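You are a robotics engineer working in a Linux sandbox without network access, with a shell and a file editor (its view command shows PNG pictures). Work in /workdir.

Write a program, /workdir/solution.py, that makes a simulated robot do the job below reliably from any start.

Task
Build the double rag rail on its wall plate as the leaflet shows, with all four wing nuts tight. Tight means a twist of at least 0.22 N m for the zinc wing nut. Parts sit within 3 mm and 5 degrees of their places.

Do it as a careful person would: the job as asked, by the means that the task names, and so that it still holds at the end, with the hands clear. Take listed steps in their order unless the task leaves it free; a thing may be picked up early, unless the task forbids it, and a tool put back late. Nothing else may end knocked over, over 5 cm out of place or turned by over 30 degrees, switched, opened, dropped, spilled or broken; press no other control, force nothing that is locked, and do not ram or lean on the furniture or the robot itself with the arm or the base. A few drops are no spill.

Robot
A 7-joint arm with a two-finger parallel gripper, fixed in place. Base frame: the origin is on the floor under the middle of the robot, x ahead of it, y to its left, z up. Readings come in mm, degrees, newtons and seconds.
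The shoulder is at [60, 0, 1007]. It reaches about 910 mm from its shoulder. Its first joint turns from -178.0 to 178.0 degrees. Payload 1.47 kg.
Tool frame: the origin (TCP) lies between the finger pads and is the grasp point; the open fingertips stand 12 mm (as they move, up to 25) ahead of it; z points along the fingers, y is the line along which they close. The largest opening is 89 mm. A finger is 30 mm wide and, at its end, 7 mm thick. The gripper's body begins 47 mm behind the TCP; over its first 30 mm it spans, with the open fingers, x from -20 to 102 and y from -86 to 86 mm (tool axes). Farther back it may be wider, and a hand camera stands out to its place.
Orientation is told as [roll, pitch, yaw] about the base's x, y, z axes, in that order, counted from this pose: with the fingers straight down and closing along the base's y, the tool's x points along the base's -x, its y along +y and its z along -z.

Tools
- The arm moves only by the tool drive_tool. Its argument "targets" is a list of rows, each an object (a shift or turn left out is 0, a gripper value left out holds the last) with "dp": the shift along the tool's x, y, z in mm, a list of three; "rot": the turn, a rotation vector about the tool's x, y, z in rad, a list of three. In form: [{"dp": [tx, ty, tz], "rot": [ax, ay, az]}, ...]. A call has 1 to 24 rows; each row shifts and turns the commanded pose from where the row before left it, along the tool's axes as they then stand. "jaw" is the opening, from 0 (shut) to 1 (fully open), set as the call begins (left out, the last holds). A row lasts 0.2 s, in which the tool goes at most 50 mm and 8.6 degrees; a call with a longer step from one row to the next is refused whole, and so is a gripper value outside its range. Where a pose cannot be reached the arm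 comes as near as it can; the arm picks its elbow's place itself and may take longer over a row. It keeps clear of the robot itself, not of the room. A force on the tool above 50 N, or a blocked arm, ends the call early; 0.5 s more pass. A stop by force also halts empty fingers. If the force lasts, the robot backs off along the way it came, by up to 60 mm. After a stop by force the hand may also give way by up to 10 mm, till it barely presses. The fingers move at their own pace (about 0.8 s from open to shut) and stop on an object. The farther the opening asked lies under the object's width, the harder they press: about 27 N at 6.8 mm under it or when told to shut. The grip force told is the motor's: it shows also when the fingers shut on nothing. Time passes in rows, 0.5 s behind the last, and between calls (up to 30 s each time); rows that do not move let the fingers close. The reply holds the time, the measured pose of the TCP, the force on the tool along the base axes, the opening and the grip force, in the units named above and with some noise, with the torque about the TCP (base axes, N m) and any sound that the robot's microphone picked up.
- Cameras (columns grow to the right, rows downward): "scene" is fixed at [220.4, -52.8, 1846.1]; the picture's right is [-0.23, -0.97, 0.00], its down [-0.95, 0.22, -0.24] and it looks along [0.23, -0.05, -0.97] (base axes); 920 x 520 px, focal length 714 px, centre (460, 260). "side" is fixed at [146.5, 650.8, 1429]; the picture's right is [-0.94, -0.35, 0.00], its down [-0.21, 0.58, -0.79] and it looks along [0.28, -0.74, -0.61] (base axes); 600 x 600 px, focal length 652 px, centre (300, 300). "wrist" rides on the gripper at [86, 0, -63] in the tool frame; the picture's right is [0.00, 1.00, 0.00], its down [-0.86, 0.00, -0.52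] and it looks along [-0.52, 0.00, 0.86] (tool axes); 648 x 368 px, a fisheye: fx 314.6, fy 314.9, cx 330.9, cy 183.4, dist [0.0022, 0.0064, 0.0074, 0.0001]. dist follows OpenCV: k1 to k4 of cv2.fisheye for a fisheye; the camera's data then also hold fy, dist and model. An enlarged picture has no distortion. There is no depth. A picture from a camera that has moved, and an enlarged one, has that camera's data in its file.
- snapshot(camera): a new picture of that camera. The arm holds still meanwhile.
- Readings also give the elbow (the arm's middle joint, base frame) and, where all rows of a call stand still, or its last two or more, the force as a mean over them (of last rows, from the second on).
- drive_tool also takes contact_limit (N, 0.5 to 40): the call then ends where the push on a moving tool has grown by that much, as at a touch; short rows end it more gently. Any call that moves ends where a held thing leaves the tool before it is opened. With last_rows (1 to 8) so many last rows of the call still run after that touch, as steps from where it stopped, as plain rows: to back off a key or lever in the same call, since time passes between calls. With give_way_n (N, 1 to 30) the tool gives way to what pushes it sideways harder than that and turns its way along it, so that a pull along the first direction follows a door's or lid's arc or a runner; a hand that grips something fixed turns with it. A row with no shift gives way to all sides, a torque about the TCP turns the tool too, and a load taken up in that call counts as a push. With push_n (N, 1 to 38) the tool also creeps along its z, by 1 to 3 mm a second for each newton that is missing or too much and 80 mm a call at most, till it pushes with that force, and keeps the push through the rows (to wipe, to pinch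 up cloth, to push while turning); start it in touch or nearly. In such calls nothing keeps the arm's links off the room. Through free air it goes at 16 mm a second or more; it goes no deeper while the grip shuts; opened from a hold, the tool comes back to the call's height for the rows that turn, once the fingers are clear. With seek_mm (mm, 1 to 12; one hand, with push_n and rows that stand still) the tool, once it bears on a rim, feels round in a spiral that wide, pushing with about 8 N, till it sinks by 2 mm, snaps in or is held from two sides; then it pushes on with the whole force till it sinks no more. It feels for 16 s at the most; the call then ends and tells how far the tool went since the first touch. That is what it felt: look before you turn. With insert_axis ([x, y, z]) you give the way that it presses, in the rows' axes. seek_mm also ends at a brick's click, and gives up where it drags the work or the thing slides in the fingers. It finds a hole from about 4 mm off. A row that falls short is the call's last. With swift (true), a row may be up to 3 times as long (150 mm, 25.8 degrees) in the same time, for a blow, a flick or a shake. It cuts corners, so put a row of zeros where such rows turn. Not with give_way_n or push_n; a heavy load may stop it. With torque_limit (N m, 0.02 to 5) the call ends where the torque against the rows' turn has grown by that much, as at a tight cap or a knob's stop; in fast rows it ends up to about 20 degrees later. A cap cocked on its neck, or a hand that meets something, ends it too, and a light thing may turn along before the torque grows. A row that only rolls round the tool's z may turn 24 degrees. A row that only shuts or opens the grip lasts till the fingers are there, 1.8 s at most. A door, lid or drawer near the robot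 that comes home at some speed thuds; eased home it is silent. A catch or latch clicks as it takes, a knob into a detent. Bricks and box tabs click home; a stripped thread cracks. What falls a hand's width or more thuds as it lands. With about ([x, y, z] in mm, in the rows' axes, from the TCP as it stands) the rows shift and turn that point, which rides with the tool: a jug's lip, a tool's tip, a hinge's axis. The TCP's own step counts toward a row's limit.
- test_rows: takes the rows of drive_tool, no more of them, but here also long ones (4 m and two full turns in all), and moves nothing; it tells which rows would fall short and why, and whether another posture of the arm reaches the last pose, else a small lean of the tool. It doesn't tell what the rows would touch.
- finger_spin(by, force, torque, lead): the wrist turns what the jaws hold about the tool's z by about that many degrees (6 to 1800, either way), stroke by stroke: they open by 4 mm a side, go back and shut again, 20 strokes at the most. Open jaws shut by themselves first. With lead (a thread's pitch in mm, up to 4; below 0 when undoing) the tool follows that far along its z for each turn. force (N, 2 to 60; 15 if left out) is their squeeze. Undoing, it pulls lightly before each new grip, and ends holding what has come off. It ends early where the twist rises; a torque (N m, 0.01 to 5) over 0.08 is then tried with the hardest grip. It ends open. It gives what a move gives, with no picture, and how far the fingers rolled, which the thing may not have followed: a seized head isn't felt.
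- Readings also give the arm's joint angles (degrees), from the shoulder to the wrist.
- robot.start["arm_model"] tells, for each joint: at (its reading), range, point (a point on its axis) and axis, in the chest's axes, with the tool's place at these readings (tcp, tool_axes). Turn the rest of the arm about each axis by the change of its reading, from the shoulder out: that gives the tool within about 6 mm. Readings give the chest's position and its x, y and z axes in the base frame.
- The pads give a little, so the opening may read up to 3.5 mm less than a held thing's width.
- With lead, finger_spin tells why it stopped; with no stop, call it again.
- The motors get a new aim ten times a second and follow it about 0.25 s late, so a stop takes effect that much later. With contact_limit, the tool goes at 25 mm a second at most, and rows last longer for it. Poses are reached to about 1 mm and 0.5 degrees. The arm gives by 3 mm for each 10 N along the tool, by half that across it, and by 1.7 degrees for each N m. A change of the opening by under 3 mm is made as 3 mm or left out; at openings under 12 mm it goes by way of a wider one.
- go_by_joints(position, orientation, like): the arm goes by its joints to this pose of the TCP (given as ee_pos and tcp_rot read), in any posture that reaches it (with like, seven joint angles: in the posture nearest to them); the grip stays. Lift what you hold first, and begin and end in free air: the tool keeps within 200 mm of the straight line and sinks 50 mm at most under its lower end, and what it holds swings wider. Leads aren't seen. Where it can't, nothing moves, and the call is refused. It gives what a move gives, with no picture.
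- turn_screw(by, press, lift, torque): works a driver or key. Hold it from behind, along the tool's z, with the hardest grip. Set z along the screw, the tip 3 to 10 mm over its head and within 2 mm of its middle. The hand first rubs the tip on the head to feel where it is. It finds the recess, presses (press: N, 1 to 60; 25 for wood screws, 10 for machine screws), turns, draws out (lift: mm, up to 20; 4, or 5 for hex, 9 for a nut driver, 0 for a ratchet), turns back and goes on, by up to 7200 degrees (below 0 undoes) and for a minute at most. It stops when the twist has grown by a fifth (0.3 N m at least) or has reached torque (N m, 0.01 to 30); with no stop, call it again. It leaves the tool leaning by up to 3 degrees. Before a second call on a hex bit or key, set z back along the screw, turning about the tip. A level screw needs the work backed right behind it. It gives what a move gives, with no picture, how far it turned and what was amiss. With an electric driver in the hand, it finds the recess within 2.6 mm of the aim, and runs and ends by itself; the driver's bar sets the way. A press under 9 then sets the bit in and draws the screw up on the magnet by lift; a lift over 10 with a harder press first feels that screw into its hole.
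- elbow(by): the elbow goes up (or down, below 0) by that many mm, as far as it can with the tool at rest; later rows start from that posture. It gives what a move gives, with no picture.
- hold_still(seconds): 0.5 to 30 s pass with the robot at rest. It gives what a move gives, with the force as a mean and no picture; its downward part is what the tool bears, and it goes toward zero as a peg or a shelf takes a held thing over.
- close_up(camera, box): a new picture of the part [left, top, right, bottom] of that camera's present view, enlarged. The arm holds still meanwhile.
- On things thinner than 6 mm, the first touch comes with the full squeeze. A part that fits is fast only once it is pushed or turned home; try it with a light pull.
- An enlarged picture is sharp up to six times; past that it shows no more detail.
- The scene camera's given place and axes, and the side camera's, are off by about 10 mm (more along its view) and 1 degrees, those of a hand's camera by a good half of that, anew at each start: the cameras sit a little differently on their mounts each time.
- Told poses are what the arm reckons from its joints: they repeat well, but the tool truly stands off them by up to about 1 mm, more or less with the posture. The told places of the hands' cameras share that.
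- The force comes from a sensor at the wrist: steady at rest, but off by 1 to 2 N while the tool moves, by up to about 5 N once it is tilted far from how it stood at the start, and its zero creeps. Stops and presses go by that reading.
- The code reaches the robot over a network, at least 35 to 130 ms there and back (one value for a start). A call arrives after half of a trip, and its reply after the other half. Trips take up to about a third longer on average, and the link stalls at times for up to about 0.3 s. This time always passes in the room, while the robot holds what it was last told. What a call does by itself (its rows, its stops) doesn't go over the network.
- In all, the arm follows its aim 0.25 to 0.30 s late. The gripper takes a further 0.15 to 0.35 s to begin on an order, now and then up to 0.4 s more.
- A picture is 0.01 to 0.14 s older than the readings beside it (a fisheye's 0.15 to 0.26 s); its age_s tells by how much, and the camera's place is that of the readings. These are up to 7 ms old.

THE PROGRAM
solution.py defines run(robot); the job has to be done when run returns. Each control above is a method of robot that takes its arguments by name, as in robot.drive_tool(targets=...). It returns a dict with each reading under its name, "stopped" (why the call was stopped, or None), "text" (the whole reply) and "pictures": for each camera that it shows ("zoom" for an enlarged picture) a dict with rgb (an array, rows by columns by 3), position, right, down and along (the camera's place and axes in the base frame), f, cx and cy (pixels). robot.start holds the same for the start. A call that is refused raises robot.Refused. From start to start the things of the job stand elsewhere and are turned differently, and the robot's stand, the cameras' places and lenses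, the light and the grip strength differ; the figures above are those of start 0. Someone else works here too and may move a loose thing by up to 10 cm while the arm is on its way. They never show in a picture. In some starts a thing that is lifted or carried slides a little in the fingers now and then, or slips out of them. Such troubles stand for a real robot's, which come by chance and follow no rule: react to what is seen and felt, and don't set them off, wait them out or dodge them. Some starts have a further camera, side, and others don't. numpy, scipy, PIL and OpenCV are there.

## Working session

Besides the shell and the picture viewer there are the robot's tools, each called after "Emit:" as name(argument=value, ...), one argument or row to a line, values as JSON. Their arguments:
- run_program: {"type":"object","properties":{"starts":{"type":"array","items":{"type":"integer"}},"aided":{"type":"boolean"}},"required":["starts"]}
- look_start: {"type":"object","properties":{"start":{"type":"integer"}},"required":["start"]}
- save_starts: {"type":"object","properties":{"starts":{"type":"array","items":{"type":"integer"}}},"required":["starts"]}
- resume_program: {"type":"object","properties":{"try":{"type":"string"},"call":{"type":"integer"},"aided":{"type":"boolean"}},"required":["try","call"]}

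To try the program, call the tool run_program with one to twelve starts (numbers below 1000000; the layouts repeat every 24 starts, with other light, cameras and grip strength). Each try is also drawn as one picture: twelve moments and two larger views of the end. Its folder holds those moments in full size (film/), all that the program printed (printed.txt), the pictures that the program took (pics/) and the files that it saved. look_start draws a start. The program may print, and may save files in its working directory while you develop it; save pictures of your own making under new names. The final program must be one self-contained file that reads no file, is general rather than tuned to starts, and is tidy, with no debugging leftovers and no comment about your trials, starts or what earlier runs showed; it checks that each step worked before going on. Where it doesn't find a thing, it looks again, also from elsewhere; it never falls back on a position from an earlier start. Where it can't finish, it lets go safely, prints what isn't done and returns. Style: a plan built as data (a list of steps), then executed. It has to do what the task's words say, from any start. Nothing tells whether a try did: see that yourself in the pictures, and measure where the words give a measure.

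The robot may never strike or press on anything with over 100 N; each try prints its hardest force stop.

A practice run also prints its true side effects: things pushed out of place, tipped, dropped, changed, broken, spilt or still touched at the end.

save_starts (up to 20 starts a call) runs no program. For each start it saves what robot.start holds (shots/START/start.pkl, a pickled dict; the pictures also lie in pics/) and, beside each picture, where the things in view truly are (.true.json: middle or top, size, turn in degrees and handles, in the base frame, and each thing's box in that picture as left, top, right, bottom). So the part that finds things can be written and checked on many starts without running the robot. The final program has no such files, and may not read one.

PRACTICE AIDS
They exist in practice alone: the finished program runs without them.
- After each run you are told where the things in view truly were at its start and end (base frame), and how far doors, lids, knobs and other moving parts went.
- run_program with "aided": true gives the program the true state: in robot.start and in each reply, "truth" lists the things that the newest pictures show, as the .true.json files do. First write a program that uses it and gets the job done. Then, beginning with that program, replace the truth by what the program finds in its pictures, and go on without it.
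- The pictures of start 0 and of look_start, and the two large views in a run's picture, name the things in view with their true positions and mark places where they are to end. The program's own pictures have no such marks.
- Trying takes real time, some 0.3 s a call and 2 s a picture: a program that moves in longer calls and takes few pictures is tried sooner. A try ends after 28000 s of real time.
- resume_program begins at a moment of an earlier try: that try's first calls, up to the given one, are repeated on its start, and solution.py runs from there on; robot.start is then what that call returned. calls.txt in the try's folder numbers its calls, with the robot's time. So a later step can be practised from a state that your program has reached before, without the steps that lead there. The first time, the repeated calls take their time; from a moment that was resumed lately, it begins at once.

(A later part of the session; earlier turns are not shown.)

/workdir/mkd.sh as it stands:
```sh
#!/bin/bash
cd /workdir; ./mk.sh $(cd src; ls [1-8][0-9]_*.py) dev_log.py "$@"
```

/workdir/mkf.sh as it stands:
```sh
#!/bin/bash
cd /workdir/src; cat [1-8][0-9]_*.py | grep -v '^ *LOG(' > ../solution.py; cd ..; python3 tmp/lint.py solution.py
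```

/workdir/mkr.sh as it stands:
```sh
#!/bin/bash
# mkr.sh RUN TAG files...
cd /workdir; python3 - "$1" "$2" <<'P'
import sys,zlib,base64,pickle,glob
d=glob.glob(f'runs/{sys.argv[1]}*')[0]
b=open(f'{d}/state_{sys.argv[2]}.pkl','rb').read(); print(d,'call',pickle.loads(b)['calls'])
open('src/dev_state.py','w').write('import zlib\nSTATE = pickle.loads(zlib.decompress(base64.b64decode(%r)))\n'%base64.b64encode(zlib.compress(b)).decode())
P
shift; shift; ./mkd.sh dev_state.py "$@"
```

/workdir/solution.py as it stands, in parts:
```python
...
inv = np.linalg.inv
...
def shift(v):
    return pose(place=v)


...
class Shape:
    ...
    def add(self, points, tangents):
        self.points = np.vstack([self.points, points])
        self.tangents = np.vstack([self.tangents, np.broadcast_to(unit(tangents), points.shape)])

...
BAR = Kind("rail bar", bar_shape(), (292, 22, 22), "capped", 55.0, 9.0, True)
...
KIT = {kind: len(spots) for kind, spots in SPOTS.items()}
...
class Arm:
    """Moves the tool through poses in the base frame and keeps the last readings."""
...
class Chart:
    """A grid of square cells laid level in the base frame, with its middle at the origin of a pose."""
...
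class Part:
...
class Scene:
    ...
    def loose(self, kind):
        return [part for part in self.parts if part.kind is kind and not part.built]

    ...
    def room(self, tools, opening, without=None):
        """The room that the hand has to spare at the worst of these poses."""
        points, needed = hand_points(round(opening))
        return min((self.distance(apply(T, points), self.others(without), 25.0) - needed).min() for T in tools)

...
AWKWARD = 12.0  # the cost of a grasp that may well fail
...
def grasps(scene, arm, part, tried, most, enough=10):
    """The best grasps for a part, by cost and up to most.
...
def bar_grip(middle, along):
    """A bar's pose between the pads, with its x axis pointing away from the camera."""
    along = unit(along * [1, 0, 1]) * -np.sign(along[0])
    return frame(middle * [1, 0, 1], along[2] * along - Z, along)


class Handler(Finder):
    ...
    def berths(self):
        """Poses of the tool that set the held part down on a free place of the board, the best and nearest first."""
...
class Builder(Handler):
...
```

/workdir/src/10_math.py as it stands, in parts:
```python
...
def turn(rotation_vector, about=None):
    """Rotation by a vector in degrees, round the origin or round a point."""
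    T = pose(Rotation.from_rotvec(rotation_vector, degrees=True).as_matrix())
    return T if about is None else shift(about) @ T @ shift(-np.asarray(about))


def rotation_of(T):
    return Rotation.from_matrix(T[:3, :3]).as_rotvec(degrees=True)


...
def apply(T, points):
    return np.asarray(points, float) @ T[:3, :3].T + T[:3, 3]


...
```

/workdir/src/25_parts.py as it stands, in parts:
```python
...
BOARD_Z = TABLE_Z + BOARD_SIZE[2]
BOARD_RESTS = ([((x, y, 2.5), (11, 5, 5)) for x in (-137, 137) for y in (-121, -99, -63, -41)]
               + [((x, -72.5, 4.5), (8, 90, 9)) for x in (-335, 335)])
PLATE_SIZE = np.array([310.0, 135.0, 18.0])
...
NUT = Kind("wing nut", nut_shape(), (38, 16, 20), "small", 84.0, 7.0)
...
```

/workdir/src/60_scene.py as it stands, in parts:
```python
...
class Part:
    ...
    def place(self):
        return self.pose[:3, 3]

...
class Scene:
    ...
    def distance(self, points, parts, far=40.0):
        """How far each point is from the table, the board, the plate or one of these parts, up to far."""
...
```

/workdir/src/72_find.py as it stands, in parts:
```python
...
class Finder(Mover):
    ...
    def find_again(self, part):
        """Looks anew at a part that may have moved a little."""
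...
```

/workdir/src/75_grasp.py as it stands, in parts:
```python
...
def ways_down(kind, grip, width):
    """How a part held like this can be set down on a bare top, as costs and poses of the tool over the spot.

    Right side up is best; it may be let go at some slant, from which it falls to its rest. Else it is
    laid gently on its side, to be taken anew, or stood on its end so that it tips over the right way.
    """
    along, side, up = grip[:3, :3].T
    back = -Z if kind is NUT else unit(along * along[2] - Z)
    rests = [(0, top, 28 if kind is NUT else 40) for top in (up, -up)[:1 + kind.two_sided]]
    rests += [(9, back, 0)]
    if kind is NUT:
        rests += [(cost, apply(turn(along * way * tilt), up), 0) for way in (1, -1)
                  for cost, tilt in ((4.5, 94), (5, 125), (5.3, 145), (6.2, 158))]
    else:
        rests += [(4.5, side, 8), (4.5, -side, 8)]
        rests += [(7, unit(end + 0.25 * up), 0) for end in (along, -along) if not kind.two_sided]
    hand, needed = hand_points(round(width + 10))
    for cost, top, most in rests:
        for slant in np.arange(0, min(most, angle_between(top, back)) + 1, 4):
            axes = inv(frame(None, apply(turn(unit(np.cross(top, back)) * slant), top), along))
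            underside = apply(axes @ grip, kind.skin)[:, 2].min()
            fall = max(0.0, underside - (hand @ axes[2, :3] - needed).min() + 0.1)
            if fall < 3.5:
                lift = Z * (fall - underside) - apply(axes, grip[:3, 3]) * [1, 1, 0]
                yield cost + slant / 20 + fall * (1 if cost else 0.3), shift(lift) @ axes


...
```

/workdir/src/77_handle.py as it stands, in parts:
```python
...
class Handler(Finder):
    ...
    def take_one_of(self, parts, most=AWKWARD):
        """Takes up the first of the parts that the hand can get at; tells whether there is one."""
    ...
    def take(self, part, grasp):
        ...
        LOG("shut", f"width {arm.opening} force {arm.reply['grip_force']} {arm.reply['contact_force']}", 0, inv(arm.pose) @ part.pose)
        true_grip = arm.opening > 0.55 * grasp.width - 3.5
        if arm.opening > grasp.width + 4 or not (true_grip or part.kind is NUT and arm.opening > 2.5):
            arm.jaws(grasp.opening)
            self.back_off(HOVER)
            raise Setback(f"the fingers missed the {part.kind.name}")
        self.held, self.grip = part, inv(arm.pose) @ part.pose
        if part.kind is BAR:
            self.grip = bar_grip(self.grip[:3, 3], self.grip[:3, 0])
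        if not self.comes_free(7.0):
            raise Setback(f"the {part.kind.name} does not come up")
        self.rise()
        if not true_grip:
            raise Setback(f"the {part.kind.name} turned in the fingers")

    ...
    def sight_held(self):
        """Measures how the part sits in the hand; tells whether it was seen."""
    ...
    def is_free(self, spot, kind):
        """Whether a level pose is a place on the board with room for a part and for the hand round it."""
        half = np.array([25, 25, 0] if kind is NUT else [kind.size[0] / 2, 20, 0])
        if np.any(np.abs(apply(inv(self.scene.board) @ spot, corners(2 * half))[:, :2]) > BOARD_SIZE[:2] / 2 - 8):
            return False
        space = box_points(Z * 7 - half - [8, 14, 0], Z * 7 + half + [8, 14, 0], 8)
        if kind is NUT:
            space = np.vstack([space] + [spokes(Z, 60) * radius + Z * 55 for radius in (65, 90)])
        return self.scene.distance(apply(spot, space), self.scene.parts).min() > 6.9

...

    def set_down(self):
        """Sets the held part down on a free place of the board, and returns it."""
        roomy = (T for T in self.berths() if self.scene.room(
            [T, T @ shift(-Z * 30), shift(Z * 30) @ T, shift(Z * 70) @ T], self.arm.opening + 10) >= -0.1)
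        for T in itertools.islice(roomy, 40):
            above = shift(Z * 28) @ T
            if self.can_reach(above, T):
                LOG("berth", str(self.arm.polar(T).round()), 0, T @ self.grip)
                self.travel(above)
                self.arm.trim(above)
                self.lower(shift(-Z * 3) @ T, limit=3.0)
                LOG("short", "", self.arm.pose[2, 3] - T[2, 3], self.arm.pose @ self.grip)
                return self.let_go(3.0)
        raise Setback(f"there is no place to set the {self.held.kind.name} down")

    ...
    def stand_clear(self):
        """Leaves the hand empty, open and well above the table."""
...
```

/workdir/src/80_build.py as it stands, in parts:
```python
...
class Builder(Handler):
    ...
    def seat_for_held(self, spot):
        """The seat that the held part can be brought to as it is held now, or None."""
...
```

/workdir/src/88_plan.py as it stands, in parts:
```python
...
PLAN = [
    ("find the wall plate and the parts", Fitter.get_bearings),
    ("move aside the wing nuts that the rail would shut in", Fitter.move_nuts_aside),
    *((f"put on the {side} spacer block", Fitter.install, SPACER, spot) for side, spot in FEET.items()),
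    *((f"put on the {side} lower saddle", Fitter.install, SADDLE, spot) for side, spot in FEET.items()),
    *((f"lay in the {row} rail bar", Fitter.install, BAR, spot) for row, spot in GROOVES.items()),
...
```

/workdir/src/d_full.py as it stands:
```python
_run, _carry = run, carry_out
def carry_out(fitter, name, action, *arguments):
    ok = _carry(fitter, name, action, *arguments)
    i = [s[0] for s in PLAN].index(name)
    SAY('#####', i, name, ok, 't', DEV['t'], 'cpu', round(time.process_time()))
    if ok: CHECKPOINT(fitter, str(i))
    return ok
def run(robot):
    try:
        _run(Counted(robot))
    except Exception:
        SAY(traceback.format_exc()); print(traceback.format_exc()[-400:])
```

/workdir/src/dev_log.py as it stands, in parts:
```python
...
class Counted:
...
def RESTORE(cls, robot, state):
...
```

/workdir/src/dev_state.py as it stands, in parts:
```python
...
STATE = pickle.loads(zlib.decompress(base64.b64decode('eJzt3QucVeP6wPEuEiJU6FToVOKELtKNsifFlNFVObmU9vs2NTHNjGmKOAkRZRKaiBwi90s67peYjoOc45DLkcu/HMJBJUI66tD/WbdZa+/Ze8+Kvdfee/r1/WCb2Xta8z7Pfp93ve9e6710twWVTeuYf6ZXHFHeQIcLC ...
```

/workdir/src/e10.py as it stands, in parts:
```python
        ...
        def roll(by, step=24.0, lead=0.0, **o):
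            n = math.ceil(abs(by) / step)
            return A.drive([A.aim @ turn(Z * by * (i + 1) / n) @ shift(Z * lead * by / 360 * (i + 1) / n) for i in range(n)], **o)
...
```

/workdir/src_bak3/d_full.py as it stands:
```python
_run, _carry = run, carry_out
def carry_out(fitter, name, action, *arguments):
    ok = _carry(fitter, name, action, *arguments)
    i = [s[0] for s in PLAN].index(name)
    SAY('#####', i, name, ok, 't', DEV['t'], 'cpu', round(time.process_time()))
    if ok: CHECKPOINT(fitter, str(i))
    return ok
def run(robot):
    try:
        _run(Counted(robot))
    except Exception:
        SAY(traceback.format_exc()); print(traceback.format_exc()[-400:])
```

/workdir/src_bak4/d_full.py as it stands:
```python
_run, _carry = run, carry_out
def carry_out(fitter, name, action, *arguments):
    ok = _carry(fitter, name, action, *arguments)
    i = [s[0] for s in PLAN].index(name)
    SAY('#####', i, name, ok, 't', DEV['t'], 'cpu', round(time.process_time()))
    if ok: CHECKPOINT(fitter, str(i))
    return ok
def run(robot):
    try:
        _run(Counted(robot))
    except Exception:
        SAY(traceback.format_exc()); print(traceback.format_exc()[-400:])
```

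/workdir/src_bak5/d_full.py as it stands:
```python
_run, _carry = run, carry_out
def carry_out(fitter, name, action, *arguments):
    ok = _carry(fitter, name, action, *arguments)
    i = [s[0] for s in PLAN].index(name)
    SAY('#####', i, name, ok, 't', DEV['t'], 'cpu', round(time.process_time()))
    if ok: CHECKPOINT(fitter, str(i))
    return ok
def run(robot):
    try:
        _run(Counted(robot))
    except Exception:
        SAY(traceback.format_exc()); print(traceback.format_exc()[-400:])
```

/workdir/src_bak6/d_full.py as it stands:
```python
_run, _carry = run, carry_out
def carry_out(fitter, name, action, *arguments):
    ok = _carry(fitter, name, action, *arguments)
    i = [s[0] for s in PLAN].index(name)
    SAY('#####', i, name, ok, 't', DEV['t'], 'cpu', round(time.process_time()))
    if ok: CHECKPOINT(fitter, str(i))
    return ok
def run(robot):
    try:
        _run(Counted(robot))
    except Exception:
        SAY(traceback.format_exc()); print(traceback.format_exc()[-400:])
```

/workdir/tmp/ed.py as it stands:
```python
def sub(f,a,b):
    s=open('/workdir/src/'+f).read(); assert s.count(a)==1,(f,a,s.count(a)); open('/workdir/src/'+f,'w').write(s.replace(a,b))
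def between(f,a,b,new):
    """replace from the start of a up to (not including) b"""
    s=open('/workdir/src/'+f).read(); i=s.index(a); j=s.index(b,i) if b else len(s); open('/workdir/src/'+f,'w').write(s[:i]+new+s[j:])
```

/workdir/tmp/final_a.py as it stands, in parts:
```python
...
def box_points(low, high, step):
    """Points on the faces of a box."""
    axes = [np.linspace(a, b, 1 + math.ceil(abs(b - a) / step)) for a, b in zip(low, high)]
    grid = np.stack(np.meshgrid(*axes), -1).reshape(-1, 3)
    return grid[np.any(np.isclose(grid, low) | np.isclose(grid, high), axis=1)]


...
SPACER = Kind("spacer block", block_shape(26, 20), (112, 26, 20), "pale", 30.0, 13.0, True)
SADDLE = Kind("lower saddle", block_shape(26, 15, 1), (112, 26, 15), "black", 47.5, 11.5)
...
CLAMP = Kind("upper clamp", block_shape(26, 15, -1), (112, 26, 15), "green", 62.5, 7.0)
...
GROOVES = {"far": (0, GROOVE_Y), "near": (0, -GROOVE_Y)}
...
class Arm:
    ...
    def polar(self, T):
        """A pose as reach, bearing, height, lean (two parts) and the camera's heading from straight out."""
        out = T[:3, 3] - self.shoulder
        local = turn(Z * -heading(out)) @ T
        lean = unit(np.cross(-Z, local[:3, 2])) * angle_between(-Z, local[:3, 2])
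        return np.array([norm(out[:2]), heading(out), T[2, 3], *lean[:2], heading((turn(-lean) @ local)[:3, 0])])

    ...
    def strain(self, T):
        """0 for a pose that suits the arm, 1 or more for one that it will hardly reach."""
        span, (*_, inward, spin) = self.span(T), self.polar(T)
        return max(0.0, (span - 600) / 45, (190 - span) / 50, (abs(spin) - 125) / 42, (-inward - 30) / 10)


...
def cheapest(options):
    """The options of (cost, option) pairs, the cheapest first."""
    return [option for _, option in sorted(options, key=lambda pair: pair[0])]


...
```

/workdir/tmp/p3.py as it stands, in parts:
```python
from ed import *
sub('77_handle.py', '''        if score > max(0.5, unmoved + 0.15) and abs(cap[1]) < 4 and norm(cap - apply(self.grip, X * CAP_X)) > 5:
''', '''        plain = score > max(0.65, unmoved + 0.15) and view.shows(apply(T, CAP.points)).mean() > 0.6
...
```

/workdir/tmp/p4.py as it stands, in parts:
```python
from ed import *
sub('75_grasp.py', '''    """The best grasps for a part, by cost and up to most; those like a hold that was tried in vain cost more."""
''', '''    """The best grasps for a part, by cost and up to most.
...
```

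View /workdir/tmp/a.png

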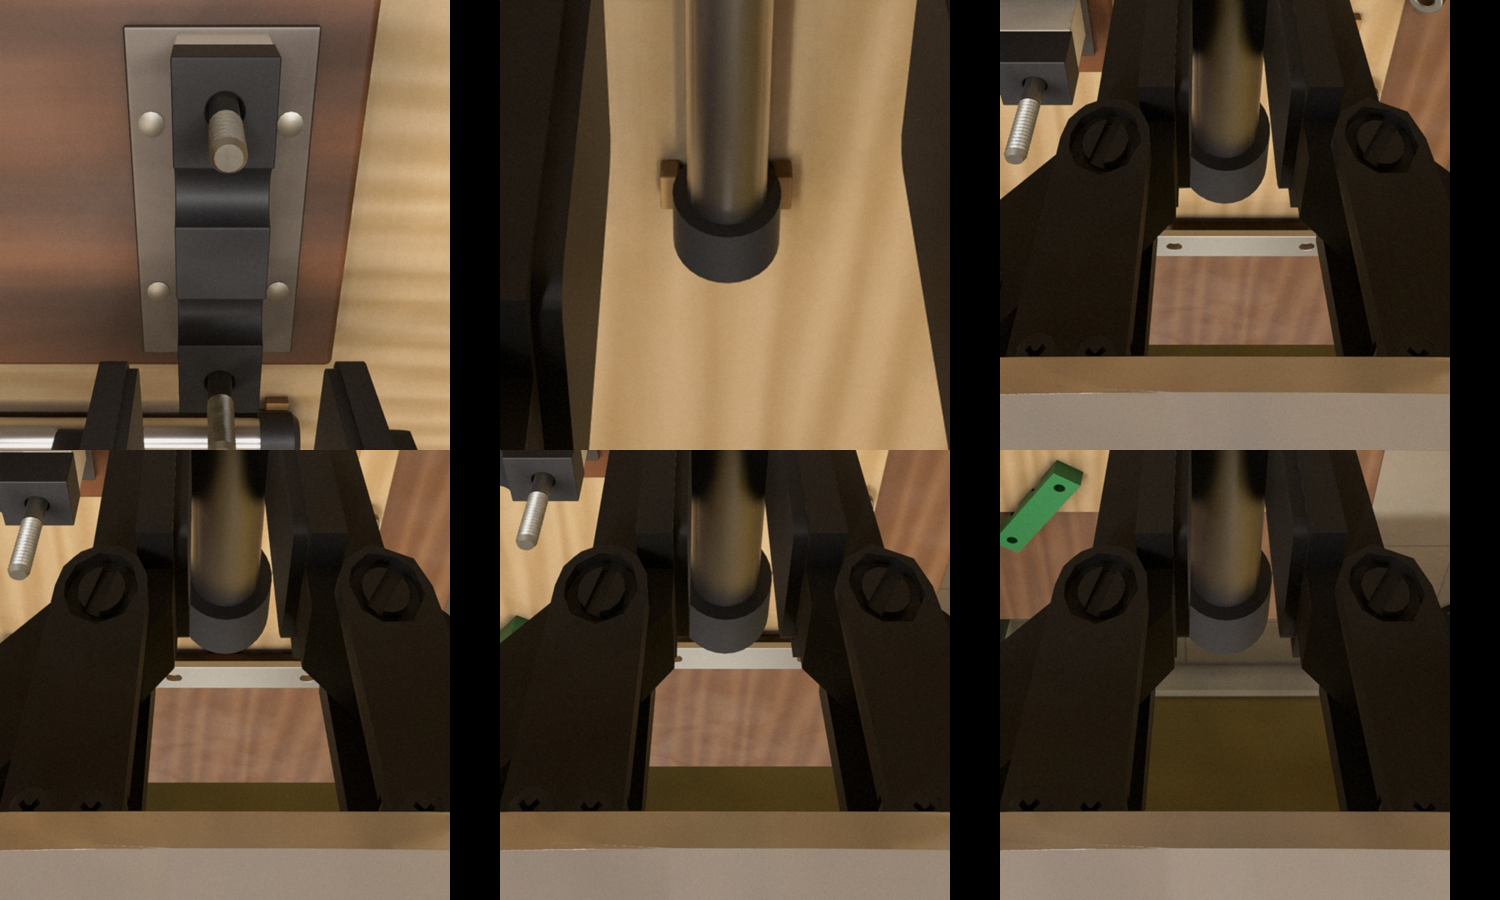

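```bash
cd /workdir && grep -l "no place to set" runs/*/printed.txt; cat > tmp/t11.py <<'E'
import sys,pickle,types,time,glob; sys.path.insert(0,'/workdir')
from solution import *
np.set_printoptions(precision=1,suppress=True,linewidth=200)
K={k.name:k for k in KIT}
def load(f):
    st=pickle.load(open(f,'rb'))
    s=Scene(st['board'],st['plate'],[Part(K[n],T,b) for n,T,b in st['parts']],[],Chart(st['chart'],(1200,560),1.5),st['clutter'].astype(np.float32))
    arm=Arm.__new__(Arm); arm.shoulder=np.add(st['start']['chest position'],st['start']['arm_model']['point'][0])
    h=Builder.__new__(Builder); h.scene=s; h.arm=arm; h.tried=[]
    return h
if __name__=='__main__':
  half=int(sys.argv[1]); seen=set(); n=0
  for d in sorted(glob.glob('/workdir/runs/03[79]_*')):
    lay=int(d.split('start')[1])%24
    if lay in seen: continue
    seen.add(lay); n+=1
    if n%2!=half: continue
    res=[]
    for tag in (5,6):
        try: h=load(f'{d}/state_{tag}.pkl')
        except FileNotFoundError: continue
        bar=sorted(h.scene.loose(BAR),key=h.precedence)
        if not bar: continue
        bar=bar[0]
        g=grasps(h.scene,h.arm,bar,[],AWKWARD,1)
        if not g: res.append('nograsp'); continue
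        g=g[0]; h.scene.parts.remove(bar); h.held=bar; h.arm.pose=g.tool; h.arm.opening=15
        grip=inv(g.tool)@bar.pose; grip=bar_grip(grip[:3,3],grip[:3,0]); h.origin=g.tool@grip
        for slide in (-85,85):
            h.grip=grip@shift(X*slide)
            B=h.berths()
            roomy=(T for T in B if h.scene.room([T, T @ shift(-Z * 30), shift(Z * 30) @ T, shift(Z * 70) @ T], h.arm.opening + 10) >= -0.1)
            res.append(len(list(itertools.islice(roomy,20))))
    print(lay,res,flush=True)
E
(OMP_NUM_THREADS=1 timeout 550 python3 tmp/t11.py 0 > tmp/o0.txt 2>&1 &  OMP_NUM_THREADS=1 timeout 550 python3 tmp/t11.py 1 > tmp/o1.txt 2>&1; wait); cat tmp/o0.txt tmp/o1.txt
```

```text
runs/013_start0/printed.txt
runs/031_start14/printed.txt
runs/032_start13/printed.txt
runs/039_start134/printed.txt
runs/042_start219/printed.txt
6 [0, 0, 0, 0]
12 [0, 0, 0, 0]
16 [0, 0, 0, 0]
19 [0, 0, 0, 0]
22 [0, 0, 0, 0]
1 [0, 0, 0, 0]
2 [0, 0, 0, 0]
4 [0, 0, 0, 0]
8 [0, 0, 0, 0]
10 [0, 0, 0, 0]
14 [0, 0, 0, 0]
21 [0, 0, 0, 0]
5 [0, 0, 0, 0]
11 [0, 0, 0, 0]
15 [0, 0, 0, 0]
17 [0, 0, 0, 0]
20 [0, 0, 0, 0]
23 [0, 0, 0, 0]
0 [0, 0, 0, 0]
3 [0, 0, 0, 0]
7 [0, 0, 0, 0]
9 [0, 0, 0, 0]
13 [0, 0, 0, 0]
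18 [0, 0, 0, 0]
```

```bash
cd /workdir && cat runs/039_start134/printed.txt runs/032_start13/printed.txt | cut -c1-140 | uniq -c; grep -n -B8 -A12 "no place" runs/039_start134/log.txt | cut -c1-190; grep -h "berth" -B3 runs/03[4-9]*/log.txt | grep -c "cap " ; cat > tmp/t12.py <<'E'
import sys; sys.path.insert(0,'/workdir/tmp')
from t11 import *
h=load('/workdir/runs/039_start123/state_6.pkl')
bar=h.scene.loose(BAR)[0]; g=grasps(h.scene,h.arm,bar,[],AWKWARD,1)[0]
h.scene.parts.remove(bar); h.held=bar; h.arm.pose=g.tool; h.arm.opening=15
grip=inv(g.tool)@bar.pose; grip=bar_grip(grip[:3,3],grip[:3,0]); print(grip)
for s in (0,85):
    h.grip=grip@shift(X*s)
    print([(round(c,1),T[:3,3].round(),rotation_of(T).round()) for c,T in ways_down(BAR,h.grip,15)]); print(len(h.berths()))
for y in range(-130,0,10): print(y,[int(h.is_free(h.scene.board@shift([x,y,0]),BAR)) for x in range(-220,221,20)])
E
python3 tmp/t12.py
```

```text
      1 Could not screw on the near left wing nut: the wing nut turned in the fingers.
      1 Could not screw on the near left wing nut: there is no place to set the wing nut down.
      1 The rag rail is built, and all four wing nuts are tight.
      1 116 tilt 90 roll 1 [11.1 -0.2 21.8] fall 0.0 -> tilt 116 roll 0 z 0.1 -> tilt 121 roll -1
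      1 96 tilt 121 roll -1 [-11.3   0.   17.1] fall 0.2 -> tilt 96 roll -0 z 0.3 -> tilt 90 roll -18
      1 116 tilt 90 roll -18 [12.5 -0.9 18.1] fall 2.8 -> tilt 116 roll 0 z 1.9 -> tilt 90 roll 18
      1 116 tilt 90 roll 18 [12.2 -1.  18.3] fall 2.3 -> tilt 116 roll 0 z 1.4 -> tilt 122 roll 1
      1 90 tilt 122 roll 1 [12.2  0.  17.8] fall 0.0 -> tilt 90 roll -0 z 0.0 -> tilt 89 roll 17
      1 116 tilt 89 roll 17 [-11.9   1.1  17.1] fall 3.0 -> tilt 116 roll 0 z 2.4 -> tilt 121 roll -0
      1 99 tilt 121 roll -0 [ 8.8 -0.  17.7] fall 0.6 -> tilt 99 roll -0 z 0.8 -> tilt 90 roll 18
      1 116 tilt 90 roll 18 [-11.3   1.2  17.7] fall 2.7 -> tilt 116 roll -0 z 2.0 -> tilt 121 roll 0
      1 93 tilt 121 roll 0 [ 8.9  0.1 17.6] fall 0.7 -> tilt 93 roll 0 z 0.8 -> tilt 90 roll 17
      1 96 the fingers missed the wing nut
      1 99 the fingers missed the wing nut
      1 93 there is no place to set the wing nut down
      1 Traceback (most recent call last):
      1   File "solution.py", line 2169, in run
      1     p = B.set_down(); s1 = state(p); z = apply(p.pose, NUT.skin)[:, 2].min() - S.board[2, 3]
      1   File "solution.py", line 1643, in set_down
      1     raise Setback(f"there is no place to set the {self.held.kind.name} down")
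      1 <run_path>.Setback: there is no place to set the wing nut down
      1 
      1 During handling of the above exception, another exception occurred:
      1 
      1 Traceback (most recent call last):
      1   File "<frozen runpy>", line 203, in _run_module_as_main
      1   File "<frozen runpy>", line 88, in _run_code
      1   File "solution.py", line 2175, in run
      1     B.recover(); nut = S.loose(NUT)[-1]
      1     ~~~~~~~~~^^
      1   File "solution.py", line 1703, in recover
      1     self.free_hand()
      1     ~~~~~~~~~~~~~~^^
      1   File "solution.py", line 1693, in free_hand
      1     self.scene.parts.remove(self.set_down())
      1                             ~~~~~~~~~~~~~^^
      1   File "solution.py", line 1643, in set_down
      1     raise Setback(f"there is no place to set the {self.held.kind.name} down")
      1 <run_path>.Setback: there is no place to set the wing nut down
152-126 c573 t722 bar shade 0.26 0.30 [ 0.3  0.3 -0. ] [0. 0. 0.]
153-##### 13 centre the near rail bar True t 722.1 cpu 49
154-== checkpoint 13 call 573
155-127 c574 t722 grasp open 44 width 36 bite 4.0 polar [386.  11. 774.   0.  -0.  51.] 0.00 [-9.4 -0.2 17.1] [-61.9  82.5 -49.5]
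156-128 c578 t737 hover wing nut 0.60 [434.3  63.8 756.9] [ 48.6 101.  129.5] moved [-0.1 -0.4 -0. ] [ 0.3  0.6 -0.3]
157-129 c584 t747 shut width 14.8 force 27.8 [-1.7, -1.1, 6.7] 0.00 [-9.9 -0.9 17.9] [-61.6  82.7 -48.8]
158-130 c586 t752 !!! screw on the near left wing nut: the wing nut turned in the fingers 0.00 [0. 0. 0.] [0. 0. 0.]
159-131 c591 t757 held wing nut 0.33 [-11.9  -1.1   8.4] [-39.8  75.6 -67.3] moved [-2.  -0.2 -9.5] [ -0.2 -19.4 -16.1]
160:132 c591 t757 !!! screw on the near left wing nut: there is no place to set the wing nut down 0.00 [0. 0. 0.] [0. 0. 0.]
161-133 c595 t761 held wing nut 0.47 [-13.5  -0.1   8.3] [-46.3  92.9 -46. ] moved [-1.7  1.  -0.1] [13.6 18.4  7.8]
162-134 c596 t761 berth [476.  12. 776.  62. -17.  69.] 0.00 [524.7  98.7 760.4] [  -6.7  -20.8 -150.7]
163-135 c600 t770 short  -0.60 [524.7  99.1 759.8] [  -6.6  -20.8 -150.5]
164-136 c625 t800 plate  0.73 [447.  345.9 748.5] [  0.3  -0.1 -46.5] moved [-0.6  0.9 -0.3] [0. 0. 0.]
165-137 c633 t810 examine wing nut 0.34 [524.5  95.7 758.9] [ 2.7  0.6 65.4]
166-138 c641 t823 examine wing nut 0.42 [115.  377.  747.9] [ 84.2 -28.3 -30.2]
167-139 c649 t837 examine wing nut 0.23 [449.2 103.8 756.2] [37.5 93.  79.9]
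168-140 c657 t849 examine wing nut 0.20 [151.2 405.9 755.2] [72.4 68.3 46.7]
169-141 c665 t860 examine wing nut 0.44 [114.8 376.9 748. ] [ 87.5 -30.  -28.7]
170-142 c673 t877 examine wing nut 0.42 [524.3  95.7 758.8] [-1.7  1.4 69. ]
171-143 c681 t892 examine wing nut 0.29 [449.3 103.8 756.6] [-87.7  35.5 -59. ]
172-144 c689 t906 examine wing nut 0.45 [150.9 406.2 756.1] [-74.5  75.  -89.8]
0
[[-1.  -0.   0.   0. ]
 [ 0.   1.   0.   0. ]
 [-0.   0.  -1.  19.6]
 [ 0.   0.   0.   1. ]]
[(np.float64(0.0), array([ 0.,  0., 31.]), array([  -0., -180.,   -0.])), (np.float64(9.0), array([ 0.,  0., 31.]), array([  -0., -180.,   -0.]))]
0
[(np.float64(0.0), array([-85.,   0.,  31.]), array([  -0., -180.,   -0.])), (np.float64(9.0), array([-85.,   0.,  31.]), array([  -0., -180.,   -0.]))]
0
-130 [0, 0, 0, 0, 0, 0, 0, 0, 0, 0, 0, 0, 0, 0, 0, 0, 0, 0, 0, 0, 0, 0, 0]
-120 [0, 0, 0, 0, 0, 0, 0, 0, 0, 0, 0, 0, 0, 0, 0, 0, 0, 0, 0, 0, 0, 0, 0]
-110 [0, 0, 0, 0, 0, 0, 0, 0, 0, 0, 0, 0, 0, 0, 0, 0, 0, 0, 0, 0, 0, 0, 0]
-100 [0, 0, 0, 0, 0, 0, 0, 0, 0, 0, 0, 0, 0, 0, 0, 0, 0, 0, 0, 0, 0, 0, 0]
-90 [0, 0, 0, 0, 0, 0, 0, 0, 0, 0, 0, 0, 0, 0, 0, 0, 0, 0, 0, 0, 0, 0, 0]
-80 [0, 0, 0, 0, 0, 0, 0, 0, 0, 0, 0, 0, 0, 0, 0, 0, 0, 0, 0, 0, 0, 0, 0]
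-70 [0, 0, 0, 0, 0, 0, 0, 0, 0, 0, 0, 0, 0, 0, 0, 0, 0, 0, 0, 0, 0, 0, 0]
-60 [0, 0, 0, 0, 0, 0, 0, 0, 0, 0, 0, 0, 0, 0, 0, 0, 0, 0, 0, 0, 0, 0, 0]
-50 [0, 0, 0, 0, 0, 0, 0, 0, 0, 0, 0, 0, 0, 0, 0, 0, 0, 0, 0, 0, 0, 0, 0]
-40 [0, 0, 0, 0, 0, 0, 0, 0, 0, 0, 0, 0, 0, 0, 0, 0, 0, 0, 0, 0, 0, 0, 0]
-30 [0, 0, 0, 0, 0, 0, 0, 0, 0, 0, 0, 0, 0, 0, 0, 0, 0, 0, 0, 0, 0, 0, 0]
-20 [0, 0, 0, 0, 0, 0, 0, 0, 0, 0, 0, 0, 0, 0, 0, 0, 0, 0, 0, 0, 0, 0, 0]
-10 [0, 0, 0, 0, 0, 0, 0, 0, 0, 0, 0, 0, 0, 0, 0, 0, 0, 0, 0, 0, 0, 0, 0]
```

```bash
cd /workdir/tmp && python3 - <<'E'
from ed import *
sub('25_parts.py','''BOARD_RESTS = ([((x, y, 2.5), (11, 5, 5)) for x in (-137, 137) for y in (-121, -99, -63, -41)]
''','''BAR_RESTS_Y = (-52, -110)
BOARD_RESTS = ([((x, y + side, 2.5), (11, 5, 5)) for x in (-137, 137) for y in BAR_RESTS_Y for side in (-11, 11)]
''')
sub('75_grasp.py','''    laid gently on its side, to be taken anew, or stood on its end so that it tips over the right way.
''','''    laid gently on its side, to be taken anew, or stood on its end so that it tips over the right way.
    If nothing else will do, it is let go just as it is held.
''')
sub('75_grasp.py','if fall < 3.5:','if fall < 3.5 or top is back:')
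sub('77_handle.py','''        half = np.array([25, 25, 0] if kind is NUT''','''        half = np.array([25, 25, 0] if kind is NUT''')
sub('77_handle.py','''    def set_down(self):
        """Sets the held part down on a free place of the board, and returns it."""
        roomy = (T for T in self.berths() if self.scene.room(
''','''    def bar_berths(self):
        """Poses of the tool that lay the held bar into one of its rests; on the bare board it would roll."""
        arm, options = self.arm, []
        space = box_points([-148, -8, 2], [148, 8, 2], 8)
        for x, y, yaw in itertools.product(range(-120, 121, 30), BAR_RESTS_Y, (0, 180)):
            rest = self.scene.board @ shift([x, y, BAR.size[2] / 2]) @ turn(Z * yaw)
            tool = rest @ inv(self.grip)
            if self.scene.distance(apply(rest, space), self.scene.parts).min() > 7.5:
                options.append((arm.strain(tool) + abs(x) / 60 + abs(arm.polar(tool)[5]) / 300, tool))
        return cheapest(options)

    def set_down(self):
        """Sets the held part down on a free place of the board, and returns it."""
        roomy = (T for T in (self.bar_berths() if self.held.kind is BAR else self.berths()) if self.scene.room(
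''')
E
cd .. && ./mkd.sh d_full.py && sed -i 's/B=h.berths()/B=h.bar_berths()/; s/for slide in (-85,85)/for slide in (-85,0,85)/' tmp/t11.py && (OMP_NUM_THREADS=1 timeout 550 python3 tmp/t11.py 0 > tmp/o0.txt 2>&1 &  OMP_NUM_THREADS=1 timeout 550 python3 tmp/t11.py 1 > tmp/o1.txt 2>&1; wait); cat tmp/o0.txt tmp/o1.txt
```

```text
6 [14, 14, 14, 20, 20, 20]
12 [16, 14, 16, 20, 20, 20]
16 [9, 10, 9, 20, 20, 20]
19 [7, 10, 7, 20, 20, 20]
22 [14, 14, 14, 20, 20, 20]
1 [11, 14, 11, 16, 20, 16]
2 [14, 14, 14, 20, 20, 20]
4 [14, 14, 14, 18, 18, 18]
8 [8, 8, 8, 17, 16, 17]
10 [12, 12, 12, 12, 12, 12]
14 [14, 14, 14, 19, 20, 19]
21 [14, 14, 14, 20, 20, 20]
5 [16, 14, 16, 20, 20, 20]
11 [14, 14, 14, 20, 20, 20]
15 [14, 14, 14, 20, 20, 20]
17 [12, 14, 12, 20, 20, 20]
20 [14, 14, 14, 20, 20, 20]
23 [12, 14, 12, 12, 14, 12]
0 [7, 6, 7, 20, 20, 20]
3 [20, 20, 20, 20, 20, 20]
7 [10, 12, 10, 20, 20, 20]
9 [16, 14, 16, 20, 20, 20]
13 [15, 14, 15, 18, 15, 18]
18 [16, 14, 16, 20, 20, 20]
```

```bash
cd /workdir && cat > tmp/t13.py <<'E'
import sys; sys.path.insert(0,'/workdir/tmp')
from t11 import *
half=int(sys.argv[1]); seen=set(); n=0
for d in sorted(glob.glob('/workdir/runs/03[79]_*')):
    lay=int(d.split('start')[1])%24
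    if lay in seen: continue
    seen.add(lay); n+=1
    if n%2!=half: continue
    res=[]
    for tag,kind in ((0,NUT),(1,SPACER),(3,SADDLE),(7,CLAMP)):
        try: h=load(f'{d}/state_{tag}.pkl')
        except FileNotFoundError: continue
        for part in sorted(h.scene.loose(kind),key=h.precedence):
            g=grasps(h.scene,h.arm,part,[],AWKWARD,1)
            if g: break
        if not g: res.append('nograsp'); continue
        g=g[0]; h.scene.parts.remove(part); h.held=part; h.arm.pose=g.tool; h.arm.opening=g.width
        h.grip=inv(g.tool)@part.pose
        if kind is not NUT: h.grip=h.grip@shift(X*25)@turn(Y*12)
        B=h.berths()
        roomy=(T for T in B if h.scene.room([T, T @ shift(-Z * 30), shift(Z * 30) @ T, shift(Z * 70) @ T], h.arm.opening + 10) >= -0.1)
        res.append((len(B),len(list(itertools.islice(roomy,20)))))
    print(lay,res,flush=True)
E
(OMP_NUM_THREADS=1 timeout 560 python3 tmp/t13.py 0 > tmp/o0.txt 2>&1 &  OMP_NUM_THREADS=1 timeout 560 python3 tmp/t13.py 1 > tmp/o1.txt 2>&1; wait); cat tmp/o0.txt tmp/o1.txt
```

```text
6 [(148, 20), (1, 1), (104, 20), (641, 20)]
12 [(485, 20), (4, 2), (304, 20), (763, 20)]
16 [(454, 20), (38, 20), (97, 20), (1112, 20)]
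19 [(567, 20), (150, 20), (144, 20), (875, 20)]
22 [(504, 20), (94, 20), (478, 20), (1510, 20)]
1 [(560, 20), (10, 10), (10, 9), (943, 20)]
2 [(672, 20), (264, 20), (315, 20), (1169, 20)]
4 [(1312, 20), (302, 20), (446, 20), (1448, 20)]
8 [(1868, 20), (220, 20), (218, 20), (1509, 20)]
10 [(846, 20), (208, 20), (203, 20), (705, 20)]
14 [(878, 20), (168, 20), (234, 20), (1156, 20)]
21 [(576, 20), (34, 20), (126, 20), (716, 20)]
5 [(630, 20), (16, 16), (14, 13), (626, 20)]
11 [(463, 20), (22, 20), (62, 20), (972, 20)]
15 [(1004, 20), (11, 8), (333, 20), (981, 20)]
17 [(49, 20), (30, 20), (133, 20), (1483, 20)]
20 [(314, 20), (46, 20), (365, 20), (1270, 20)]
23 [(188, 20), (32, 20), (42, 20)]
0 [(539, 20), (82, 20), (196, 20), (1744, 20)]
3 [(554, 20), (64, 20), (69, 20), (892, 20)]
7 [(588, 20), (22, 20), (234, 20), (937, 20)]
9 [(191, 20), (12, 12), (174, 20), (1073, 20)]
13 [(796, 20), (84, 20), (93, 20), (1479, 20)]
18 [(588, 20), (54, 20), (97, 20), (1288, 20)]
```

```bash
cd /workdir/tmp && python3 - <<'E'
from ed import *
between('77_handle.py','    def set_down(self):','            above = shift(Z * 28) @ T','''    def set_down(self):
        """Sets the held part down on a free place of the board, or else where it was taken from, and returns it."""
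        def roomy(T):
            way = [T, T @ shift(-Z * 30), shift(Z * 30) @ T, shift(Z * 70) @ T]
            return self.scene.room(way, self.arm.opening + 10) >= -0.1

        free = self.bar_berths() if self.held.kind is BAR else self.berths()
        back = [shift(Z * height) @ self.held.pose @ inv(self.grip) for height in range(0, 21, 4)]
        for T in itertools.chain(itertools.islice(filter(roomy, free), 40), filter(roomy, back)):
''')
sub('77_handle.py','''            self.grip = bar_grip(self.grip[:3, 3], self.grip[:3, 0])
''','''            self.grip = bar_grip(self.grip[:3, 3], self.grip[:3, 0])
            part.pose = arm.pose @ self.grip
''')
E
cd .. && ./mkf.sh && ./mkd.sh d_full.py && grep -n "def set_down" -A22 src/77_handle.py
```

```text
lines 2207 False
183:    def set_down(self):
184-        """Sets the held part down on a free place of the board, or else where it was taken from, and returns it."""
185-        def roomy(T):
186-            way = [T, T @ shift(-Z * 30), shift(Z * 30) @ T, shift(Z * 70) @ T]
187-            return self.scene.room(way, self.arm.opening + 10) >= -0.1
188-
189-        free = self.bar_berths() if self.held.kind is BAR else self.berths()
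190-        back = [shift(Z * height) @ self.held.pose @ inv(self.grip) for height in range(0, 21, 4)]
191-        for T in itertools.chain(itertools.islice(filter(roomy, free), 40), filter(roomy, back)):
192-            above = shift(Z * 28) @ T
193-            if self.can_reach(above, T):
194-                LOG("berth", str(self.arm.polar(T).round()), 0, T @ self.grip)
195-                self.travel(above)
196-                self.arm.trim(above)
197-                self.lower(shift(-Z * 3) @ T, limit=3.0)
198-                LOG("short", "", self.arm.pose[2, 3] - T[2, 3], self.arm.pose @ self.grip)
199-                return self.let_go(3.0)
200-        raise Setback(f"there is no place to set the {self.held.kind.name} down")
201-
202-    def shove(self, part, most):
203-        """Pushes a part to where it can be taken at no more than that cost; tells whether there is a way."""
204-        scene = self.scene if most < math.inf else self.scene.closely()
205-        rest = replace(scene, parts=scene.others(part))
```

Emit:
run_program(
  starts=[219],
)

```text
start 219: the program ran to its end; ended at 1697 s after 1185 calls; force stops 0; side effects: none; picture: runs/043_start219/film.png
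truly, at the start (base frame, mm): wall plate middle [563.0, -20.0, 791.0], turned -90.0 degrees; spacer block middle [569.0, 190.0, 759.0], turned -90.0 degrees; lower saddle middle [569.0, 252.0, 756.0], turned -90.0 degrees; upper clamp middle [601.0, 339.0, 756.0], turned -36.0 degrees; steel strap middle [432.0, 316.0, 760.0], turned -90.0 degrees; rail bar middle [451.0, -19.0, 760.0], turned -90.0 degrees; spacer block middle [663.0, -340.0, 757.0], turned -80.0 degrees; lower saddle middle [568.0, -230.0, 756.0], turned -90.0 degrees; upper clamp middle [568.0, -292.0, 756.0], turned -90.0 degrees; steel strap middle [430.0, -354.0, 760.0], turned -90.0 degrees; rail bar middle [345.0, -86.0, 756.0], turned -99.0 degrees; zinc wing nut middle [348.0, 97.0, 749.0], turned -102.0 degrees; zinc wing nut middle [378.0, 177.0, 757.0], turned 36.0 degrees; zinc wing nut middle [569.0, -393.0, 757.0], turned -74.0 degrees; zinc wing nut middle [381.0, -292.0, 757.0], turned 18.0 degrees; rail board middle [503.0, -19.0, 749.0], turned -90.0 degrees
truly, at the end (base frame, mm): wall plate middle [562.0, -19.0, 791.0], turned -91.0 degrees; spacer block middle [561.0, -129.0, 780.0], turned -91.0 degrees; lower saddle middle [561.0, -129.0, 797.0], turned -91.0 degrees; upper clamp middle [564.0, 92.0, 812.0], turned -91.0 degrees; steel strap middle [562.0, -129.0, 822.0], turned -91.0 degrees; rail bar middle [542.0, -19.0, 805.0], turned -91.0 degrees; spacer block middle [563.0, 91.0, 780.0], turned -90.0 degrees; lower saddle middle [564.0, 91.0, 797.0], turned -91.0 degrees; upper clamp middle [561.0, -130.0, 812.0], turned -91.0 degrees; steel strap middle [564.0, 91.0, 822.0], turned -91.0 degrees; rail bar middle [582.0, -20.0, 805.0], turned -91.0 degrees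; zinc wing nut middle [604.0, -129.0, 834.0], turned 176.0 degrees; zinc wing nut middle [520.0, 92.0, 834.0], turned 21.0 degrees; zinc wing nut middle [518.0, -128.0, 834.0], turned 173.0 degrees; zinc wing nut middle [606.0, 91.0, 834.0], turned -173.0 degrees; rail board middle [503.0, -19.0, 749.0], turned -90.0 degrees
The rag rail is built, and all four wing nuts are tight.
```

```bash
cd /workdir && sed -n '/checkpoint 5 /,/checkpoint 7 /p' runs/043_start219/log.txt | cut -c1-190
```

```text
== checkpoint 5 call 279
 51 c280 t350 grasp open 28 width 16 bite 7.5 polar [296. -17. 776.   2.   0. -82.] 0.00 [-0.   0.  19.6] [  0. 180.   0.]
 52 c285 t358 hover rail bar 0.76 [344.2 -84.7 755.7] [ 1.1 -1.4 81.2] moved [ 0.5  1.4 -0.4] [-0.4  0.1 -0. ]
 53 c289 t366 shut width 16.1 force 27.7 [0.2, -0.5, 0.0] 0.00 [ 1.2  0.2 18. ] [ -0.2 179.8   0.2]
 54 c293 t371 cap unmoved 0.90 vis 0.72 0.90 [-2.3 -0.1  1.5] [0. 0. 0.]
 55 c297 t374 cap unmoved 0.85 vis 0.73 0.86 [-2.5 -0.   1.6] [0. 0. 0.]
 56 c298 t374 plate  0.71 [563.4 -19.8 749.2] [ -0.1   0.  -90.4] moved [ 0.3 -0.1 -0.1] [ 0.1  0.  -0.1]
 57 c304 t381 entered [0.6, -0.5, -1.0] 0.00 [ -0.2   0.1 -37.1] [ 0.1 -0.  -0.2]
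 58 c305 t385 seated h 0.0 [0.1, -0.6, 1.8] 0.00 [ 0.3  0.1 -1.3] [ 0.1 -0.2 -0.2]
 59 c312 t392 plate  0.74 [562.  -20.4 749.2] [ -0.1   0.  -90.4] moved [-1.3 -0.6  0.1] [-0.   0.   0.1]
 60 c317 t396 plate  0.70 [563.4 -19.5 749.2] [ -0.    0.1 -90.4] moved [ 1.4  0.8 -0.1] [ 0.1 -0.  -0.1]
 61 c318 t396 bar shade 0.34 0.44 [ 1.  -0.  -0.1] [0. 0. 0.]
##### 6 lay in the far rail bar True t 395.9 cpu 39
== checkpoint 6 call 318
 62 c319 t396 grasp open 28 width 16 bite 9.0 polar [391.  -3. 778.   0.   0. -88.] 0.00 [-0.   0.  18.1] [-180.    0.    0.]
 63 c324 t404 hover rail bar 0.80 [450.3 -18.3 759.7] [ -0.3  -0.3 -90.4] moved [ 0.1  1.  -0.6] [-0.5  0.   0. ]
 64 c328 t413 shut width 16.1 force 28.2 [1.2, -0.4, 0.0] 0.00 [ 0.6 -0.1 16.3] [179.9   0.    0. ]
 65 c332 t418 cap unmoved 0.89 vis 0.65 0.89 [-1.4  0.   1.1] [0. 0. 0.]
 66 c336 t420 cap unmoved 0.88 vis 0.65 0.88 [-1.8  0.   1.3] [0. 0. 0.]
 67 c337 t420 plate  0.73 [563.  -19.7 749.2] [ -0.1   0.1 -90.4] moved [-0.4 -0.2  0. ] [-0.  0.  0.]
 68 c341 t426 entered [0.6, -0.5, -0.9] 0.00 [ -0.    0.1 -36.8] [ 0.2 -0.1  0. ]
 69 c342 t429 seated h 0.0 [-0.2, -0.6, 2.2] 0.00 [ 0.3  0.1 -1.3] [ 0.2 -0.1  0. ]
 70 c349 t438 plate  0.86 [561.7 -20.4 749. ] [ -0.1   0.  -90.4] moved [-1.3 -0.7 -0.2] [-0.1  0.   0. ]
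 71 c354 t441 plate  0.81 [562.7 -19.6 749. ] [ -0.    0.1 -90.3] moved [ 1.   0.9 -0. ] [ 0.1 -0.   0.1]
 72 c355 t441 bar shade 0.33 0.44 [ 0.8 -0.1 -0. ] [0. 0. 0.]
##### 7 lay in the near rail bar True t 441.3 cpu 41
== checkpoint 7 call 355
```

```bash
cd /workdir && cat > src/e13.py <<'E'
def run(robot):
    B = RESTORE(Fitter, Counted(robot), STATE)
    try:
        B.arm.aim = B.arm.pose
        bar = min(B.scene.loose(BAR), key=lambda p: abs(p.place[0] - 451))
        B.scene.parts.remove(bar)
        B.held, B.grip = bar, bar_grip(Z * 17.0, X)
        B.sight_held()
        SAY('seat', B.seat_for_held(GROOVES['far']))
        B.find_again(B.set_down())
        for step in PLAN[6:8]:
            carry_out(B, *step)
        B.berths = lambda: []
        for kind in (CLAMP, NUT):
            B.take_one_of(B.scene.loose(kind))
            B.find_again(B.set_down())
        B.stand_clear()
    except Exception:
        SAY(traceback.format_exc()); print(traceback.format_exc()[-400:])
E
./mkr.sh 043_start219 5 d_full.py e13.py
```

```text
runs/043_start219 call 279
```

Emit:
resume_program(
  try="042_start219",
  call=288,
)

```text
start 219: the program ran to its end; ended at 588 s after 159 calls; force stops 0; side effects: none; picture: runs/044_start219/film.png
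truly, at the start (base frame, mm): wall plate middle [563.0, -20.0, 791.0], turned -90.0 degrees; spacer block middle [569.0, 190.0, 759.0], turned -90.0 degrees; lower saddle middle [569.0, 252.0, 756.0], turned -90.0 degrees; upper clamp middle [601.0, 339.0, 756.0], turned -36.0 degrees; steel strap middle [432.0, 316.0, 760.0], turned -90.0 degrees; rail bar middle [451.0, -19.0, 760.0], turned -90.0 degrees; spacer block middle [663.0, -340.0, 757.0], turned -80.0 degrees; lower saddle middle [568.0, -230.0, 756.0], turned -90.0 degrees; upper clamp middle [568.0, -292.0, 756.0], turned -90.0 degrees; steel strap middle [430.0, -354.0, 760.0], turned -90.0 degrees; rail bar middle [345.0, -86.0, 756.0], turned -99.0 degrees; zinc wing nut middle [348.0, 97.0, 749.0], turned -102.0 degrees; zinc wing nut middle [378.0, 177.0, 757.0], turned 36.0 degrees; zinc wing nut middle [569.0, -393.0, 757.0], turned -74.0 degrees; zinc wing nut middle [381.0, -292.0, 757.0], turned 18.0 degrees; rail board middle [503.0, -19.0, 749.0], turned -90.0 degrees
truly, at the end (base frame, mm): wall plate middle [563.0, -20.0, 791.0], turned -90.0 degrees; spacer block middle [564.0, 90.0, 780.0], turned -90.0 degrees; lower saddle middle [564.0, -130.0, 797.0], turned -90.0 degrees; upper clamp middle [601.0, 339.0, 756.0], turned -36.0 degrees; steel strap middle [432.0, 316.0, 760.0], turned -90.0 degrees; rail bar middle [584.0, -20.0, 805.0], turned -90.0 degrees; spacer block middle [563.0, -130.0, 780.0], turned -90.0 degrees; lower saddle middle [564.0, 90.0, 797.0], turned -90.0 degrees; upper clamp middle [569.0, -292.0, 756.0], turned -90.0 degrees; steel strap middle [430.0, -354.0, 760.0], turned -90.0 degrees; rail bar middle [544.0, -19.0, 805.0], turned -90.0 degrees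; zinc wing nut middle [348.0, 97.0, 749.0], turned -102.0 degrees; zinc wing nut middle [378.0, 177.0, 757.0], turned 36.0 degrees; zinc wing nut middle [568.0, -391.0, 757.0], turned -74.0 degrees; zinc wing nut middle [381.0, -292.0, 757.0], turned 18.0 degrees; yellow t-shirt middle [773.0, -470.0, 772.0], its own corners (two of the hem, then the upper outer ends) [[694.0, -475.0, 741.0], [766.0, -466.0, 741.0], [822.0, -569.0, 741.0], [719.0, -394.0, 741.0]], the middle of its top edge [857.0, -493.0, 745.0], 20% lying open
```

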